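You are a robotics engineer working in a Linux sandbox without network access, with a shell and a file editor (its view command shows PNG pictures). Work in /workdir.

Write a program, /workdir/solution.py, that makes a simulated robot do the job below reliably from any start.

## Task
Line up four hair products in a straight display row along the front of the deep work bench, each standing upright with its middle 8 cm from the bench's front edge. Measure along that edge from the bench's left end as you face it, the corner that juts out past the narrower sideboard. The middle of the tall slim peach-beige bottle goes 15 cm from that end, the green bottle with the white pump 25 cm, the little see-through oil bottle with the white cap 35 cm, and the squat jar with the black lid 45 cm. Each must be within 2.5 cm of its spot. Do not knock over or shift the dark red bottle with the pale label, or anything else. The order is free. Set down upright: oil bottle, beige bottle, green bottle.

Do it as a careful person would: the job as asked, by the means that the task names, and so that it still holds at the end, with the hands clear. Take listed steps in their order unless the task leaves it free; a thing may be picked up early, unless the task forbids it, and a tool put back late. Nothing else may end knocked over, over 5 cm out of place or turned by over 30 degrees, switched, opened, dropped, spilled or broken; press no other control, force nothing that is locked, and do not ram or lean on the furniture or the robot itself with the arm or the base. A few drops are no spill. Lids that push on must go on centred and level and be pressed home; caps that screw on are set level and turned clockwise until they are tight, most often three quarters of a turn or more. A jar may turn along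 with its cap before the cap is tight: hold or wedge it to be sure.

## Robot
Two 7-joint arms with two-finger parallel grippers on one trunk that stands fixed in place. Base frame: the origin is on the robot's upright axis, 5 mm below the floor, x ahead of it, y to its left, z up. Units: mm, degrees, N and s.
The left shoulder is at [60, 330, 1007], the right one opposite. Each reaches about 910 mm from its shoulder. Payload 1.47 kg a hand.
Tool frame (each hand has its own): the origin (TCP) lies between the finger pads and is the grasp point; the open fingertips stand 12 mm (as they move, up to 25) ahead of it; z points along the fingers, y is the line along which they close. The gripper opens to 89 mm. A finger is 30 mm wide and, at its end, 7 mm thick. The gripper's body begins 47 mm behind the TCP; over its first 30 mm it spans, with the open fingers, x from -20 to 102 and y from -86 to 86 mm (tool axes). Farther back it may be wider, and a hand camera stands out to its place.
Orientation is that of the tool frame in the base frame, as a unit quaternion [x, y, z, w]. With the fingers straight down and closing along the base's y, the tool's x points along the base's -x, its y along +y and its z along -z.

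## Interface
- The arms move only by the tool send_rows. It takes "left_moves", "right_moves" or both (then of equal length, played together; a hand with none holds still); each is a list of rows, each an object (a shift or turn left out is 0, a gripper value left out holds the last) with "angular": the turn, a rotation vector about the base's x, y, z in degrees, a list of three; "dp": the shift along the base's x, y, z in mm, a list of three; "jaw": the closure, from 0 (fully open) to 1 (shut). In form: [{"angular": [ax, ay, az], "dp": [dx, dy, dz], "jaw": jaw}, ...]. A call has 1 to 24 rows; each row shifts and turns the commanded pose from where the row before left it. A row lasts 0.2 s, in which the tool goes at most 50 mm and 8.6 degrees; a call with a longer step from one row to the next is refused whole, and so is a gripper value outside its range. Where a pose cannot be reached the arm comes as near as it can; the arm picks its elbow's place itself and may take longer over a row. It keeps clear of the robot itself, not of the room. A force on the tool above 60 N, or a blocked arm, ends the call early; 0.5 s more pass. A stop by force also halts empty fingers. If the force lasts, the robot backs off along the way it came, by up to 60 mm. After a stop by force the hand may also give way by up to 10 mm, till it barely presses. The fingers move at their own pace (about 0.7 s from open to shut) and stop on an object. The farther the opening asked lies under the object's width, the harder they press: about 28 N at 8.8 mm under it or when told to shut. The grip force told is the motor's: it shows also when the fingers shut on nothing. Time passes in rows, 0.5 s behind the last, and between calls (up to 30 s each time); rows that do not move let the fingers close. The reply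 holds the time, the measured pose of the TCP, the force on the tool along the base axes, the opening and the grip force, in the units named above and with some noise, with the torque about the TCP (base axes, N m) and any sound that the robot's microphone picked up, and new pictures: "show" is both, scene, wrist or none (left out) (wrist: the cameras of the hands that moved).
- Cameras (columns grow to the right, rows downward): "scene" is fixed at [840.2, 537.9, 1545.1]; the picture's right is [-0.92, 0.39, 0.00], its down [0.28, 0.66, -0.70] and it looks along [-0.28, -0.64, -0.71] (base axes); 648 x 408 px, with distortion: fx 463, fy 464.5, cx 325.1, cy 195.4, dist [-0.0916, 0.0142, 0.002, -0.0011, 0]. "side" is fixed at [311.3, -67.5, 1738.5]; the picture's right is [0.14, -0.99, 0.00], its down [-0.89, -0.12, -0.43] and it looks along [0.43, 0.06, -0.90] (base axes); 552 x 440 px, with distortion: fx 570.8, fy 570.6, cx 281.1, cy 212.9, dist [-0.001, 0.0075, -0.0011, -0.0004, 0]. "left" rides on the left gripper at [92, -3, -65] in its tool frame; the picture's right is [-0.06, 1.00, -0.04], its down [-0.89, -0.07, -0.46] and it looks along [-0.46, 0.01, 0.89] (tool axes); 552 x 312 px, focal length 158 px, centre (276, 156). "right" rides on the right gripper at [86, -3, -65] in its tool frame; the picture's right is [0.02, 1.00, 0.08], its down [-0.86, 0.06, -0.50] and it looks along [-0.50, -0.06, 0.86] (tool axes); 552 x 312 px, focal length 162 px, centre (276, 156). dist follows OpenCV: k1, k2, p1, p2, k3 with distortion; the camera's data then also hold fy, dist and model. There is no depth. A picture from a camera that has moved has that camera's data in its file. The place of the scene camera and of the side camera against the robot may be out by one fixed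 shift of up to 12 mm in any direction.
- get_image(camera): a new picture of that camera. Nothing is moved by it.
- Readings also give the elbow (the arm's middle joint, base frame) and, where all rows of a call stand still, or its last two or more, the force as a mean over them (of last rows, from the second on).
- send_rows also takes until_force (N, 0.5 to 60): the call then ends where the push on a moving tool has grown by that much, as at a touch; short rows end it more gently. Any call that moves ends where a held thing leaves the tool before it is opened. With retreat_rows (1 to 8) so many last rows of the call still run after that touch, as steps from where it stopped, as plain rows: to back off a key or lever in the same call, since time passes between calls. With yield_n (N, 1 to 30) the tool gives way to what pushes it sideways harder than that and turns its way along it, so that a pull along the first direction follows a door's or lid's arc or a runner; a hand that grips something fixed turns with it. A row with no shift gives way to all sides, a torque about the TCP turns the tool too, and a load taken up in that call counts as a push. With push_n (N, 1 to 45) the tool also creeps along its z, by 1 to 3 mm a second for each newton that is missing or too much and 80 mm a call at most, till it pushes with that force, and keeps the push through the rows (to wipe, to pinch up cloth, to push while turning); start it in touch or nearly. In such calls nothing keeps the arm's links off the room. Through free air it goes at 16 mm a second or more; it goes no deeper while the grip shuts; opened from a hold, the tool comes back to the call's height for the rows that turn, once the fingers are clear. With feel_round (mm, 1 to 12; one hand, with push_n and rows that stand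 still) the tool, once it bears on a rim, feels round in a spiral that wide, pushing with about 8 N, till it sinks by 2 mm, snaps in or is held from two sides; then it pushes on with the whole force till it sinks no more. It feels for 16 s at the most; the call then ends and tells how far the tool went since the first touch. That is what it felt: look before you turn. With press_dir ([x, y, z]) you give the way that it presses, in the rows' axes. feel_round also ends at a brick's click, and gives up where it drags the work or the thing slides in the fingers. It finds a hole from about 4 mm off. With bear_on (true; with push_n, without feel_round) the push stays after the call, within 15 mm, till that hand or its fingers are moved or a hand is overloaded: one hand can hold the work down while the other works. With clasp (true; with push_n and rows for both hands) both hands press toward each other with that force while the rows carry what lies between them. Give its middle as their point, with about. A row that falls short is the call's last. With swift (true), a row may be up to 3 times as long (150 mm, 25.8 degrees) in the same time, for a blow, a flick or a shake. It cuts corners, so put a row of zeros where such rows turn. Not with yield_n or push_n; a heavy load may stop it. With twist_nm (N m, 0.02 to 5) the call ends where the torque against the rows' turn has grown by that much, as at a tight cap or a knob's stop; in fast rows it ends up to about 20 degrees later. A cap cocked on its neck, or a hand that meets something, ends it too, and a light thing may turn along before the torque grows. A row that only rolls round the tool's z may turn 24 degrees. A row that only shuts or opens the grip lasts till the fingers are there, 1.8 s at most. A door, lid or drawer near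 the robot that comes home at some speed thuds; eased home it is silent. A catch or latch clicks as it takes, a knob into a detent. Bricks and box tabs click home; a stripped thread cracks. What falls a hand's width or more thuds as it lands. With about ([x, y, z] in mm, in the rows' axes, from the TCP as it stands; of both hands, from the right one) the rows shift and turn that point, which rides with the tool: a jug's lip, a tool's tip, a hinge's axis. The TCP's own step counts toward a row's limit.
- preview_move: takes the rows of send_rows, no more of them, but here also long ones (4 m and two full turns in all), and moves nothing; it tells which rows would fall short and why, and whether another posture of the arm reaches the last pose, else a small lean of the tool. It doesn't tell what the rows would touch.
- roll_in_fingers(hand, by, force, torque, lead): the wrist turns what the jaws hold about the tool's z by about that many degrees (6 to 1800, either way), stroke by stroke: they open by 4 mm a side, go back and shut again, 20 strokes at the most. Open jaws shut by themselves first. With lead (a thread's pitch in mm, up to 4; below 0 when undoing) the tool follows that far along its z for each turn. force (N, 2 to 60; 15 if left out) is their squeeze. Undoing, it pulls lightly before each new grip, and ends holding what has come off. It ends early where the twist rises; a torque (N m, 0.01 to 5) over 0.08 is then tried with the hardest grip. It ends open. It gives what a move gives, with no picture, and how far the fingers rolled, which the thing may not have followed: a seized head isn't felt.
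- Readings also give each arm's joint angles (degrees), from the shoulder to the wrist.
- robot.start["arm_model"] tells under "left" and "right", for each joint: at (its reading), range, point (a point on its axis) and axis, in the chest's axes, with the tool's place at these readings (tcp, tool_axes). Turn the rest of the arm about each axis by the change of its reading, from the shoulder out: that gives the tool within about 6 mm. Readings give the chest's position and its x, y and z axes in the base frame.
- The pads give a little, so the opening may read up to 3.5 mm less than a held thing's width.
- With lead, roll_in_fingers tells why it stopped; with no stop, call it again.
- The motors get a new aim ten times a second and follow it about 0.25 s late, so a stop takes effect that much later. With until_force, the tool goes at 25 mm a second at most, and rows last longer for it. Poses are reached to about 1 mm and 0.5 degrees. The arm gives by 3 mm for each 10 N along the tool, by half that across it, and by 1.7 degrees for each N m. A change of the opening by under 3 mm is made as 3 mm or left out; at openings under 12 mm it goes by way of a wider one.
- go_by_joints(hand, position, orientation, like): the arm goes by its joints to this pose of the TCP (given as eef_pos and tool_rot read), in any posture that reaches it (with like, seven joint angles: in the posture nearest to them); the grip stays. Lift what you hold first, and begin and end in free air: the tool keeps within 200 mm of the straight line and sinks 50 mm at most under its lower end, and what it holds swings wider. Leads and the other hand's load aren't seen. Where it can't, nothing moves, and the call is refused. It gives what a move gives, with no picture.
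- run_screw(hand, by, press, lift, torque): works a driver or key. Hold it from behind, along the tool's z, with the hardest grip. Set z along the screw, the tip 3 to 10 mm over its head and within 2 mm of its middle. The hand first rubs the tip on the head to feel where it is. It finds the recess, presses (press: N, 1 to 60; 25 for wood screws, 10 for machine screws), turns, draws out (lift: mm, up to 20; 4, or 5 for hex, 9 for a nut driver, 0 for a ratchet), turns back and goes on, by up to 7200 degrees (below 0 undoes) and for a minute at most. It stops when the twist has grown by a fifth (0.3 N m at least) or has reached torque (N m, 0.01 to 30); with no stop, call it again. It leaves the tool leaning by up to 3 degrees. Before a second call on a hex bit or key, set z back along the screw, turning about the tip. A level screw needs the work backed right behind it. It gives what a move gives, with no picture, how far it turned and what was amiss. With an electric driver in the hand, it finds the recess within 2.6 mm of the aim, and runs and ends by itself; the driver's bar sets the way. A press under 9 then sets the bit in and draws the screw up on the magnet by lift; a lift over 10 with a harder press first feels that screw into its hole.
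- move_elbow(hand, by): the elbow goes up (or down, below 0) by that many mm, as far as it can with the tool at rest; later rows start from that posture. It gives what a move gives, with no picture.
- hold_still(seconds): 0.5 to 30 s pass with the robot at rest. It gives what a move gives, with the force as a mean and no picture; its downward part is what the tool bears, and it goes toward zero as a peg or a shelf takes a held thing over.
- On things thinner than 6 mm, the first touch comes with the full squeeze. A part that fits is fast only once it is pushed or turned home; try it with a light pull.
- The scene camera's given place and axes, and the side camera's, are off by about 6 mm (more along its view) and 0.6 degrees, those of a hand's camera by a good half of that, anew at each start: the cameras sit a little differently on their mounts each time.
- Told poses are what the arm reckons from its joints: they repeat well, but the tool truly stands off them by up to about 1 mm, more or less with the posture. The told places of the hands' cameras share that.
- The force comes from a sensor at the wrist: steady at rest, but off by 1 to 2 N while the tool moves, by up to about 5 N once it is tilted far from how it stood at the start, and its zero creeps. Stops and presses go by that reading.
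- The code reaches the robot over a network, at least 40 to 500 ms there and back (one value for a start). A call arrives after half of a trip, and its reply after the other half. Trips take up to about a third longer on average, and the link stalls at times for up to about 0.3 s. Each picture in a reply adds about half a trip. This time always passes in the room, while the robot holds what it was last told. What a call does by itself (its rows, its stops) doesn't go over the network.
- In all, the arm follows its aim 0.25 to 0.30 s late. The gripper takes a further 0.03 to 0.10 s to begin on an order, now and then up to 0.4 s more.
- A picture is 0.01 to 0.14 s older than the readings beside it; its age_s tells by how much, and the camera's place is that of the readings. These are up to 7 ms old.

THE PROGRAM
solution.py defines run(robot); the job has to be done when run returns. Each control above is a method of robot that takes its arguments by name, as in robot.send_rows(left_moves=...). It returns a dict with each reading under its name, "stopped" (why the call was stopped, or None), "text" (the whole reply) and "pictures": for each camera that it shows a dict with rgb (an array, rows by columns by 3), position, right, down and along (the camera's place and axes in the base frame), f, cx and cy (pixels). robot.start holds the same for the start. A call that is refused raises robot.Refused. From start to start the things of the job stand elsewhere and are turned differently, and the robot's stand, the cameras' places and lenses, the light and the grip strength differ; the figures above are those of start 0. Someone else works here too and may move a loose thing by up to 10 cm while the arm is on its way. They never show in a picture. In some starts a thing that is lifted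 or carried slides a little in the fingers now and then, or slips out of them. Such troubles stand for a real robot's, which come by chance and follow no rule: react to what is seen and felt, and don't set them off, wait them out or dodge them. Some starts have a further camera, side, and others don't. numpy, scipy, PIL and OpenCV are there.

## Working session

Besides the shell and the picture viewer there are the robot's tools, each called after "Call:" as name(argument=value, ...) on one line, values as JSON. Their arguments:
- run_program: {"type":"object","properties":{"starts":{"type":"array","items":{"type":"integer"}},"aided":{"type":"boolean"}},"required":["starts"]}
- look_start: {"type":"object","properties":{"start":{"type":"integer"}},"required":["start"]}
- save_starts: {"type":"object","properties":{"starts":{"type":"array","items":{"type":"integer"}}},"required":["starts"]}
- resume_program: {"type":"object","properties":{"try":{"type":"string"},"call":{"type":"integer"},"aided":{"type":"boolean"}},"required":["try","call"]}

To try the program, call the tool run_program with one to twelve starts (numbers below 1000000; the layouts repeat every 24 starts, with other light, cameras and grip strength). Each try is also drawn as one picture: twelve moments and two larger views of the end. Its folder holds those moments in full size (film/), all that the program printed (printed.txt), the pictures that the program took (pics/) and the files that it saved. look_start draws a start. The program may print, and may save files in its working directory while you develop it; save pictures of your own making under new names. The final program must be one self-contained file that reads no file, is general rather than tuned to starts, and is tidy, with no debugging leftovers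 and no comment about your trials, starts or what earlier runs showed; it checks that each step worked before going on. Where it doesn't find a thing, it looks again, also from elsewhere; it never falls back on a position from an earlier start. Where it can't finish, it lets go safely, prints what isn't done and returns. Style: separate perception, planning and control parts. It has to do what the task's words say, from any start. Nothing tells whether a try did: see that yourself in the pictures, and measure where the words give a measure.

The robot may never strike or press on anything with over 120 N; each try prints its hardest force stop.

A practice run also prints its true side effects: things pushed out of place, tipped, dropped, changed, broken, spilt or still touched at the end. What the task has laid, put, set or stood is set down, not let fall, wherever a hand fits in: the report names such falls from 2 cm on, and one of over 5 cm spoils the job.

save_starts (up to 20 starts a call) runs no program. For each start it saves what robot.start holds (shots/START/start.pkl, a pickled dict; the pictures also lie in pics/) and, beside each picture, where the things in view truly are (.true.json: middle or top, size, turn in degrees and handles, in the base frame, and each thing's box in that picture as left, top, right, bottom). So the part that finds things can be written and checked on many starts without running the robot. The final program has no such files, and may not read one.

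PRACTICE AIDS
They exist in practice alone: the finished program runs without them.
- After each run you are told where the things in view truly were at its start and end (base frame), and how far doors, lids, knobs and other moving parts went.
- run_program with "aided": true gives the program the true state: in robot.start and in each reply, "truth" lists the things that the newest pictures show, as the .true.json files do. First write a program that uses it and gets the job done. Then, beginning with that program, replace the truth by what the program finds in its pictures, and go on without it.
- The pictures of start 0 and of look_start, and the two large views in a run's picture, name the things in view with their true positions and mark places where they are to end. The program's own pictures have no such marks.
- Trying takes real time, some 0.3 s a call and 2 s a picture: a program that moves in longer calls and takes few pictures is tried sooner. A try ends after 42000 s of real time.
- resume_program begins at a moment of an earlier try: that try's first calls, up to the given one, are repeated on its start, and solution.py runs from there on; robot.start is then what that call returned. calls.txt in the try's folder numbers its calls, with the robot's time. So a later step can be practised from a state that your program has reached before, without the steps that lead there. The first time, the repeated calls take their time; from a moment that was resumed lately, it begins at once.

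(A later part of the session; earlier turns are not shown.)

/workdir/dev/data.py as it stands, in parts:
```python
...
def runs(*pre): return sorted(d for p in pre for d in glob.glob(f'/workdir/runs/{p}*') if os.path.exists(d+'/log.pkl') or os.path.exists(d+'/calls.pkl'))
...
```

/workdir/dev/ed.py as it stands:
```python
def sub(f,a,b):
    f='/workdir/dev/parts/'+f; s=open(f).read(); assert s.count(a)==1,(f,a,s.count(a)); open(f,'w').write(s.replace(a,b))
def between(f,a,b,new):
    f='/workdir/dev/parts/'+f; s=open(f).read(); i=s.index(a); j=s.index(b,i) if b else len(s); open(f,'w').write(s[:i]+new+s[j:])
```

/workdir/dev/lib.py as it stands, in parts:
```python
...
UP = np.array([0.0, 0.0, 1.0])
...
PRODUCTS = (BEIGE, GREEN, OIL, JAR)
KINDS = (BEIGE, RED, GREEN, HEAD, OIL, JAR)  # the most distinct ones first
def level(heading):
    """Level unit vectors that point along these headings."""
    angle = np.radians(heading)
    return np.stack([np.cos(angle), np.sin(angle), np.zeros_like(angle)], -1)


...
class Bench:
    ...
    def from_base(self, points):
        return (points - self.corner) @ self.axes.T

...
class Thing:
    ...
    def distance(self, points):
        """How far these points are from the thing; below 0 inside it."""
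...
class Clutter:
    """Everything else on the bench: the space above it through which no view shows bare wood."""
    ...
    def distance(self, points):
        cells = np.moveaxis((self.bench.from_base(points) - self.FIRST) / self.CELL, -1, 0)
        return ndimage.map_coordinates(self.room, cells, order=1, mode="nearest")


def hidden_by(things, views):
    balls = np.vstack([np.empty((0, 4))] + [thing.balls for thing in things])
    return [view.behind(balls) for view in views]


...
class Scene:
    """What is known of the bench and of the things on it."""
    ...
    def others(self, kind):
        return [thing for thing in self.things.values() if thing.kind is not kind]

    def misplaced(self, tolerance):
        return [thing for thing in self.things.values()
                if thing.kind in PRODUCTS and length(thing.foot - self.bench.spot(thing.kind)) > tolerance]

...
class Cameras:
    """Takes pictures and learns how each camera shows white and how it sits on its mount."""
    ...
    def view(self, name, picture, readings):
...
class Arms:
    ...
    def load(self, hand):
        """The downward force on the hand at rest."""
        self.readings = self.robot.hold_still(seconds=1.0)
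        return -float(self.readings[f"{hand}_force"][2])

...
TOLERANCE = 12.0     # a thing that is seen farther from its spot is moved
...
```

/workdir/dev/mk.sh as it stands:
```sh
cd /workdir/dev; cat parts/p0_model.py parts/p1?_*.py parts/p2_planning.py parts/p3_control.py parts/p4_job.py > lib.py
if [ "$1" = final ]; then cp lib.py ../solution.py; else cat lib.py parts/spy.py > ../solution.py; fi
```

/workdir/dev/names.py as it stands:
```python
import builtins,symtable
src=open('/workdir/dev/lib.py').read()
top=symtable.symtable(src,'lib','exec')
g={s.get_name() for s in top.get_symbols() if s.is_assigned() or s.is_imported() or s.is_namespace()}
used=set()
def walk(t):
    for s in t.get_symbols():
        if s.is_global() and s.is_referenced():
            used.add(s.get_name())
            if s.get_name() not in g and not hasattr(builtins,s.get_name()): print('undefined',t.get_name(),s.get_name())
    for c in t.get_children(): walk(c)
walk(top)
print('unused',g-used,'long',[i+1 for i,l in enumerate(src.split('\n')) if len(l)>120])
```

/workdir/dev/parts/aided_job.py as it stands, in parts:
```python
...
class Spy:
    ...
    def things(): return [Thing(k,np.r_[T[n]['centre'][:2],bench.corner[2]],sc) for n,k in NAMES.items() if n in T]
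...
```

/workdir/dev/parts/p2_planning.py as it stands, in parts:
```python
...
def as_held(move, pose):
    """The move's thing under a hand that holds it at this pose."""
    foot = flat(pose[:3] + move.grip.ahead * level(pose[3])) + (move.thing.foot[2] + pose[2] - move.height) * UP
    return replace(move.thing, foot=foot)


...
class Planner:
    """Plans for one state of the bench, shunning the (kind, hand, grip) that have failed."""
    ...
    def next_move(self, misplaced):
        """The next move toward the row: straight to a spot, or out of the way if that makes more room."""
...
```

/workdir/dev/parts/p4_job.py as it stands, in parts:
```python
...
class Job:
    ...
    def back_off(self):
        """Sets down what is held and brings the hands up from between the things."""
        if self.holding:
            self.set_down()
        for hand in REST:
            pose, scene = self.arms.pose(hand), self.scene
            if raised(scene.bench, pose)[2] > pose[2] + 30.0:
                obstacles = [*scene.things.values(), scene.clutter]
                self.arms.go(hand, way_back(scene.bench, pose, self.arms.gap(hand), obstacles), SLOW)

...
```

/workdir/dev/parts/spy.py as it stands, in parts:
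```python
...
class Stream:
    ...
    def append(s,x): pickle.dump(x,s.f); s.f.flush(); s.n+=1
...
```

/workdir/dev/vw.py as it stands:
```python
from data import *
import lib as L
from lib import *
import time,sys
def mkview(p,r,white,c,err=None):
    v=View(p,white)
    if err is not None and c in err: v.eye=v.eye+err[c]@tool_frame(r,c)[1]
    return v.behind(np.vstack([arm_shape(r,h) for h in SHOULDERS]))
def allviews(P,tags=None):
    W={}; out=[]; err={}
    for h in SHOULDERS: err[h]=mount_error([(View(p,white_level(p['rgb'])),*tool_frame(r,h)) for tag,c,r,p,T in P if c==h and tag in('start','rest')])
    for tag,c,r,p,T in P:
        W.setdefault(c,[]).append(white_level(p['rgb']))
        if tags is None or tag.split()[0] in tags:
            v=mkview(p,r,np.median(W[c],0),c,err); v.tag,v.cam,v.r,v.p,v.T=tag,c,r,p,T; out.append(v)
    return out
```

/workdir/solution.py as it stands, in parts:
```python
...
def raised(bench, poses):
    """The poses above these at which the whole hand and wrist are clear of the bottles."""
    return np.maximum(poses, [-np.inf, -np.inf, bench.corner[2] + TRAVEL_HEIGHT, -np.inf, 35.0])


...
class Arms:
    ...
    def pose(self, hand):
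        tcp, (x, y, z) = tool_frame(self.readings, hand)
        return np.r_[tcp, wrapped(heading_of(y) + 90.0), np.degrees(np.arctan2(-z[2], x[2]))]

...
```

View /workdir/dev/h1.png

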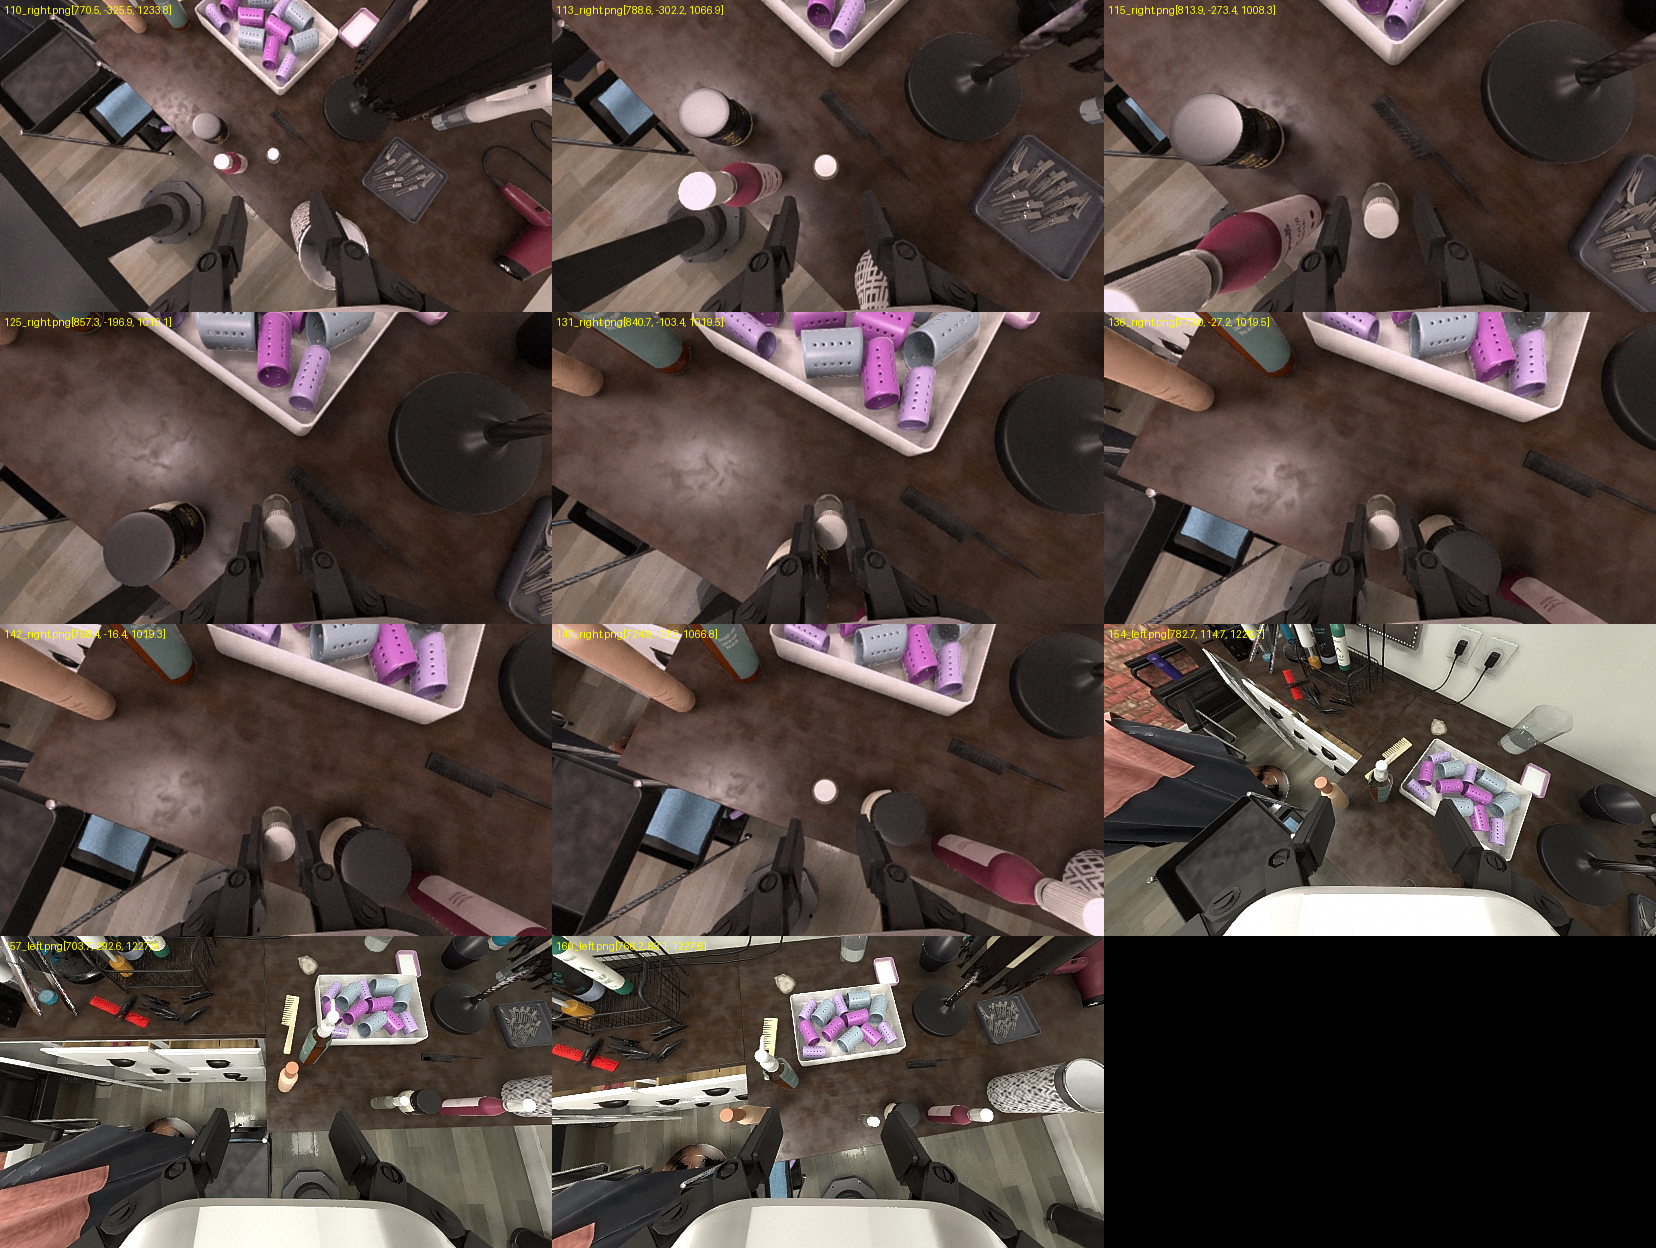

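View /workdir/dev/h2.png

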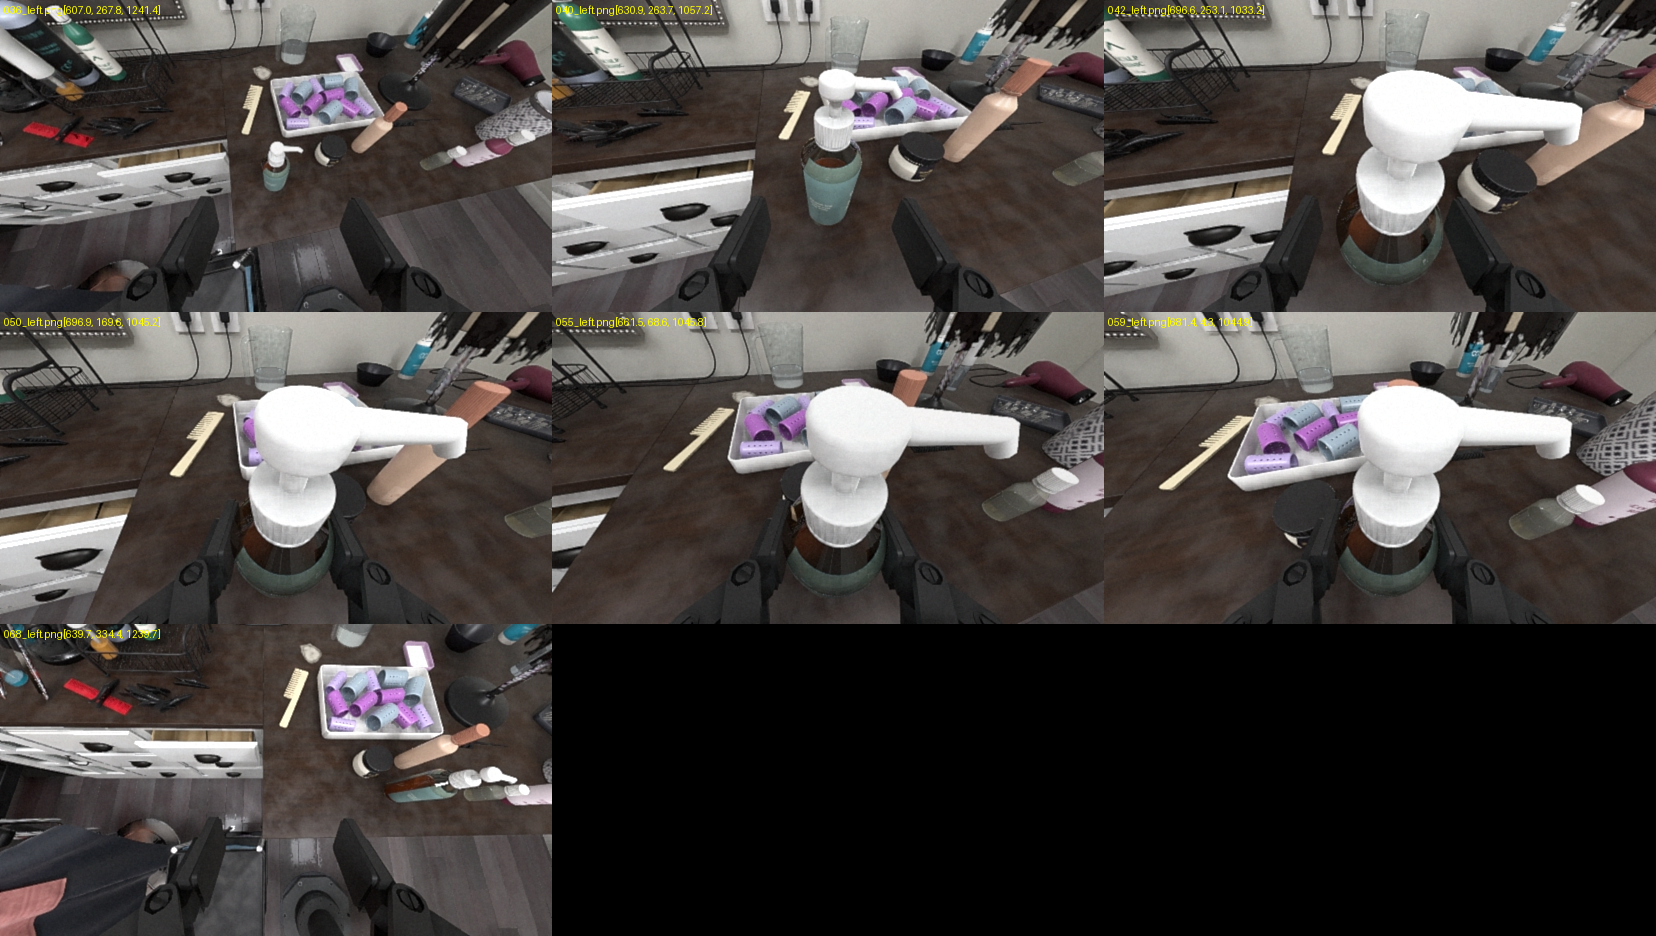

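View /workdir/dev/h3.png

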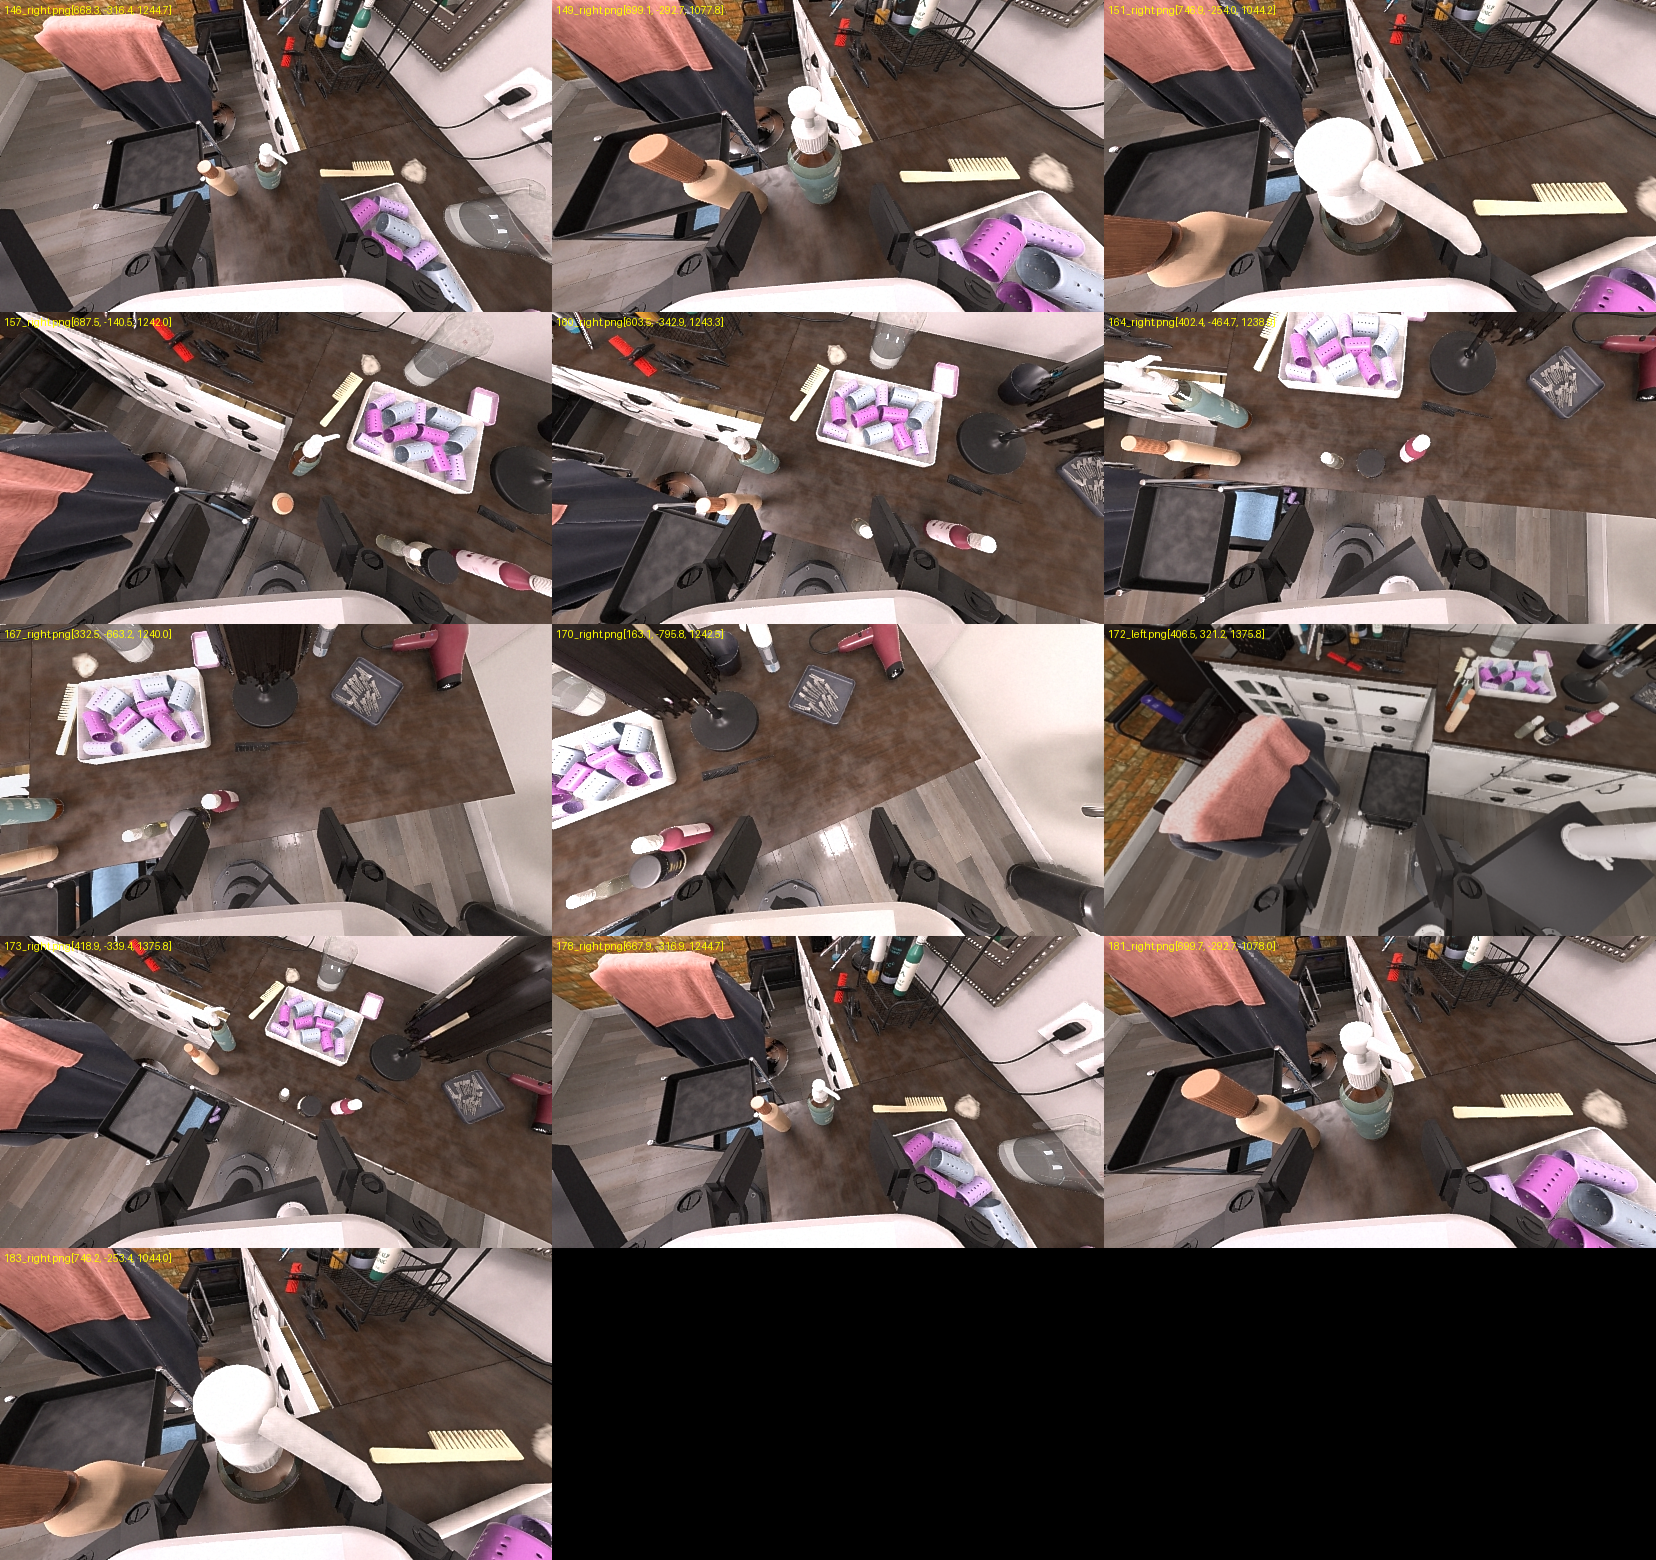

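```bash
cd /workdir/dev && cat data.py par.sh; cat t22.py; ls -t t*.py | head -3
```

```text
from common import *
N={'leave-in milk bottle':'BEIGE','argan serum bottle':'GREEN','hair oil bottle':'OIL','pomade jar':'JAR','colour rinse bottle':'RED','patterned tin':'TIN'}
def runs(*pre): return sorted(d for p in pre for d in glob.glob(f'/workdir/runs/{p}*') if os.path.exists(d+'/log.pkl') or os.path.exists(d+'/calls.pkl'))
def stream(n):
    f=open(n,'rb'); o=[]
    while f.peek(1): o.append(pickle.load(f))
    return o
def load(d): return pickle.load(open(d+'/log.pkl','rb')) if os.path.exists(d+'/log.pkl') else (stream(d+'/pics.pkl'),stream(d+'/calls.pkl'))
def tool(r,h): return np.array(r[h+'_eef_pos']),Rot.from_quat(r[h+'_tool_rot']).as_matrix().T
def true_bench(T0,L):
    b=T0['work bench top']; sc=b['size'][0]/760; top=np.array(b['top'])
    d=np.array(T0['pomade jar']['centre'])-top
    yaw=L.heading_of(d)-np.degrees(np.arctan2(390,-200)); yaw=L.wrapped(yaw)
    if abs(yaw-b['yaw'])>.75: yaw=b['yaw']
    return L.Bench(top-L.level(yaw)*400*sc-L.level(yaw-90)*690*sc,yaw),sc
def true_things(T,L,sc):
    return {getattr(L,k):L.Thing(getattr(L,k),np.r_[T[n]['centre'][:2],T[n]['foot_top_z'][0]],sc) for n,k in N.items() if n in T and k!='TIN'}
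export OMP_NUM_THREADS=1 OPENBLAS_NUM_THREADS=1
f=$1; shift
python $f 0 "$@" > a.txt 2>&1 & python $f 1 "$@" > b.txt 2>&1; wait; cat a.txt b.txt
# clutter maps
from vw import *
ims=[]
for d in runs(*sys.argv[2:])[int(sys.argv[1])::2]:
    P,C=load(d); cam=Cameras(None); notes=pickle.load(open(d+'/notes.pkl','rb')); S=[n for n in notes if n[0]=='survey']
    groups=[]; prev=None
    for tag,c,r,p,T in P:
        if tag=='survey' and prev!='survey': groups.append([])
        if tag in('start','rest'): cam.view(c,p,r)
        elif tag in('survey','end') and len(groups)==len(S)-1: groups[-1].append(cam.view(c,p,r))
        else: cam.whites[c].append(white_level(p['rgb']))
        prev=tag
    n=S[-2]; b=Bench(n[2],n[3]); things=[Thing(k,n[5][k.name],n[4]) for k in KINDS if k.name in n[5]]
    cl=Clutter(b,hidden_by(things,groups[-2]),things); H=(cl.room<0).sum(2)*8
    im=cv2.applyColorMap(np.uint8(np.clip(np.sqrt(H)*16,0,255)).T[::-1],cv2.COLORMAP_TURBO); im=cv2.resize(im,None,fx=3,fy=3,interpolation=0)
    for t in things:
        u,v=(b.from_base(t.foot)[:2]+104)/8*3; cv2.circle(im,(int(u),int(270-v)),int(t.kind.radius/8*3),(255,255,255),1)
    im=im[45:240,30:420].copy(); cv2.putText(im,d[-5:],(2,190),0,.5,(255,255,255)); ims.append(im)
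pickle.dump(ims,open(f'chk{sys.argv[1]}.pkl','wb'))
t22.py
t21.py
t20.py
```

```bash
cd /workdir/dev && cat > t23.py <<'E'
# planner on rearranged benches
from vw import *
import time
seen=set()
R=[d for d in runs('014','015','016') if not (int(d.split('start')[1])%24 in seen or not os.path.exists(d+'/notes.pkl') or seen.add(int(d.split('start')[1])%24))]
for d in R[int(sys.argv[1])::2]:
    P,C=load(d); cam=Cameras(None); notes=pickle.load(open(d+'/notes.pkl','rb')); S=[n for n in notes if n[0]=='survey']
    g=[]
    for tag,c,r,p,T in P:
        if tag in('start','rest'): cam.view(c,p,r)
        elif tag in('survey','end'): g.append(cam.view(c,p,r))
        else: break
    n=S[0]; b=Bench(n[2],n[3]); things=[Thing(k,n[5][k.name],n[4]) for k in KINDS if k.name in n[5]]
    cl=Clutter(b,hidden_by(things,g),things); rng=np.random.default_rng(int(d[-4:])+int(sys.argv[3]))
    for rep in range(int(sys.argv[2])):
        sc=Scene(b); sc.clutter=cl; sc.things={t.kind:t for t in things}
        t=sc.things[(*PRODUCTS,)[rep%4]]
        for _ in range(999):
            f=t.foot+rng.uniform(40,100)*level(rng.uniform(0,360))
            obs=sc.others(t.kind)+[cl]
            if b.from_base(f)[:2].min()>t.kind.radius+10 and min(o.distance((f+10*UP)[None])[0] for o in obs)>t.kind.radius+15: break
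        sc.things[t.kind]=replace(t,foot=f); s=f'{d[-4:]} {t.kind.name[:3]}{b.from_base(f)[:2].round()} '; t0=time.process_time(); worst=0
        for step in range(10):
            mis=sc.misplaced(TOLERANCE)
            if not mis: break
            m=Planner(sc,[]).next_move(mis)
            if not m: s+='NOPLAN '+str([x.kind.name for x in mis]); worst=99; break
            ins=b.from_base(m.route[:,:3])[:,:2].min()
            s+=f"{m.thing.kind.name[:3]} {m.hand[0]}{m.grip.pitch}{'c'*m.grip.by_cap} c{m.cost:.0f}"+(' LIFT' if m.route[:,2].max()-m.height>20 else '')+(f' BRINK{ins:.0f}' if ins<20 else '')+'; '
            worst=max(worst,m.cost)
            sc.things[m.thing.kind]=as_held(m,m.way_out[0])
        else: s+='LOOP'; worst=99
        print(s+f' {time.process_time()-t0:.0f}s' if worst>12 or step>5 else '.',end='\n' if worst>12 or step>5 else '',flush=True)
E
timeout 570 sh par.sh t23.py 4 0 || cat a.txt b.txt
```

```text
Traceback (most recent call last):
  File "/workdir/dev/t23.py", line 14, in <module>
    cl=Clutter(b,hidden_by(things,g),things); rng=np.random.default_rng(int(d[-4:])+int(sys.argv[3]))
                                                                        ~~~^^^^^^^^
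ValueError: invalid literal for int() with base 10: 't110'
Traceback (most recent call last):
  File "/workdir/dev/t23.py", line 14, in <module>
    cl=Clutter(b,hidden_by(things,g),things); rng=np.random.default_rng(int(d[-4:])+int(sys.argv[3]))
                                                                        ~~~^^^^^^^^
ValueError: invalid literal for int() with base 10: 't119'
```

```bash
cd /workdir/dev && sed -i "s/int(d\[-4:\])+/int(d.split('start')[1])+/" t23.py && sh par.sh t23.py 4 0
```

```text
t110 bei[381.  77.] bei l50 c1; jar l35 c1; oil r58c c15; gre l30 c7; bei l50 c0;  9s
t110 gre[134. 152.] bei l20 c2; jar l35 c1; gre r20 c3; bei l50 c0; oil r58c c15;  9s
.t110 jar[276. 155.] bei l20 c2; jar l35 c0; oil r58c c15; gre l30 c7; bei l50 c0;  10s
1200 bei[369. 119.] bei l40 c2; jar r35 c0; gre l30 c1; bei l30 c1; oil r66c c15;  13s
1200 gre[96. 78.] bei r20 c3; jar r35 c0; gre r20 c0; bei l30 c1; oil r66c c15;  12s
1200 oil[539. 183.] gre l30 c1; bei l20 c21 BRINK0; NOPLAN ['oil bottle', 'jar'] 4s
1200 jar[215. 223.] gre l30 c2; jar l35 c1; bei r50 c1; gre r30 c0; oil r66c c15;  17s
........1212 bei[441. 209.] gre r30 c0; bei r50 c2; jar r72 c10; gre r10 c1; bei l20 c1; oil r76 c1;  17s
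.1212 oil[477. 151.] gre r30 c0; bei r50 c3; jar r72 c10; oil r88 c1; gre r30 c2; bei l20 c1;  12s
1212 jar[284. 120.] gre r30 c0; bei r20 c5; jar r72 c10; oil r88 c1; gre r30 c2; bei l20 c0;  16s
............1207 bei[245.  61.] bei l50 c0; jar r45 c0; oil r80c c13; gre l30 c1; bei l50 c2;  10s
1207 gre[ 88. 202.] gre l10 c1; bei r50 c0; jar r45 c0; oil r80c c13; gre r30 c2;  10s
1207 oil[596. 118.] bei l50 c0; jar r45 c0; oil r80c c18; gre l30 c1; bei l50 c2;  10s
1207 jar[360. 204.] bei r30 c0; jar r45 c0; oil r80c c13; gre l30 c1; bei l40 c3;  11s
................1202 bei[188.  59.] bei r40 c0; jar l35 c2; oil r80c c13; gre l30 c1; bei l20 c2;  39s
1202 gre[123. 186.] bei r30 c0; oil r50 c5; jar l35 c1; oil r66 c1; gre r30 c1; bei l50 c0;  18s
1202 oil[747.  78.] bei r40 c0; jar l35 c2; oil r80c c13; gre l30 c1; bei l20 c2;  32s
1202 jar[353. 129.] bei l50 c0; oil r30 c8; jar l45 c0; oil l50 c1; gre l30 c1; bei l20 c5;  29s
..1209 oil[618. 159.] bei r30 c0; jar r35 c0; oil r66c c16; gre l30 c1; bei l30 c1;  9s
.........1218 bei[379. 154.] bei l50 c1; jar l35 c1; oil r66c c15; gre l30 c1; bei l40 c2;  9s
1218 gre[ 81. 123.] jar l35 c0; gre l30 c1; bei r30 c2; gre r30 c0; oil r66c c15;  10s
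.1218 jar[228. 176.] gre l30 c1; jar l58 c1; bei r30 c2; gre r30 c0; oil r66c c15;  9s
1203 bei[265.  43.] bei r40 c1; jar r35 c0; oil r66c c16; gre r30 c3;  5s
1203 gre[139. 180.] bei l50 c1; jar r35 c0; oil r66c c16; gre l30 c3; bei l50 c0;  9s
.1203 jar[339. 184.] bei r40 c0; jar r45 c0; oil r66c c16; gre r30 c3;  5s
......1208 oil[717. 139.] jar r35 c1; gre r30 c1; bei l50 c0; gre r30 c0; oil r58c c20;  13s
.............
```

```bash
cd /workdir/dev && python - <<'E'
from ed import *
sub('p4_job.py',"            if raised(scene.bench, pose)[2] > pose[2] + 30.0:","            if scene.measured and raised(scene.bench, pose)[2] > pose[2] + 30.0:")
E
cd /workdir && sh dev/mk.sh final && python dev/names.py; diff solution.py dev/final_v1.py; python -c "
import numpy as np
r=np.random.default_rng(5)
for L in ([0,2,3,7,10,12,14,18,23,8,11,22],): print([int(r.integers(1000,40000))*24+l for l in L])"
```

```text
unused {'run'} long []
1258c1258
<             if scene.measured and raised(scene.bench, pose)[2] > pose[2] + 30.0:
---
>             if raised(scene.bench, pose)[2] > pose[2] + 30.0:
[651840, 777482, 45195, 780223, 462850, 506340, 613910, 291522, 940847, 74480, 284147, 382846]
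```

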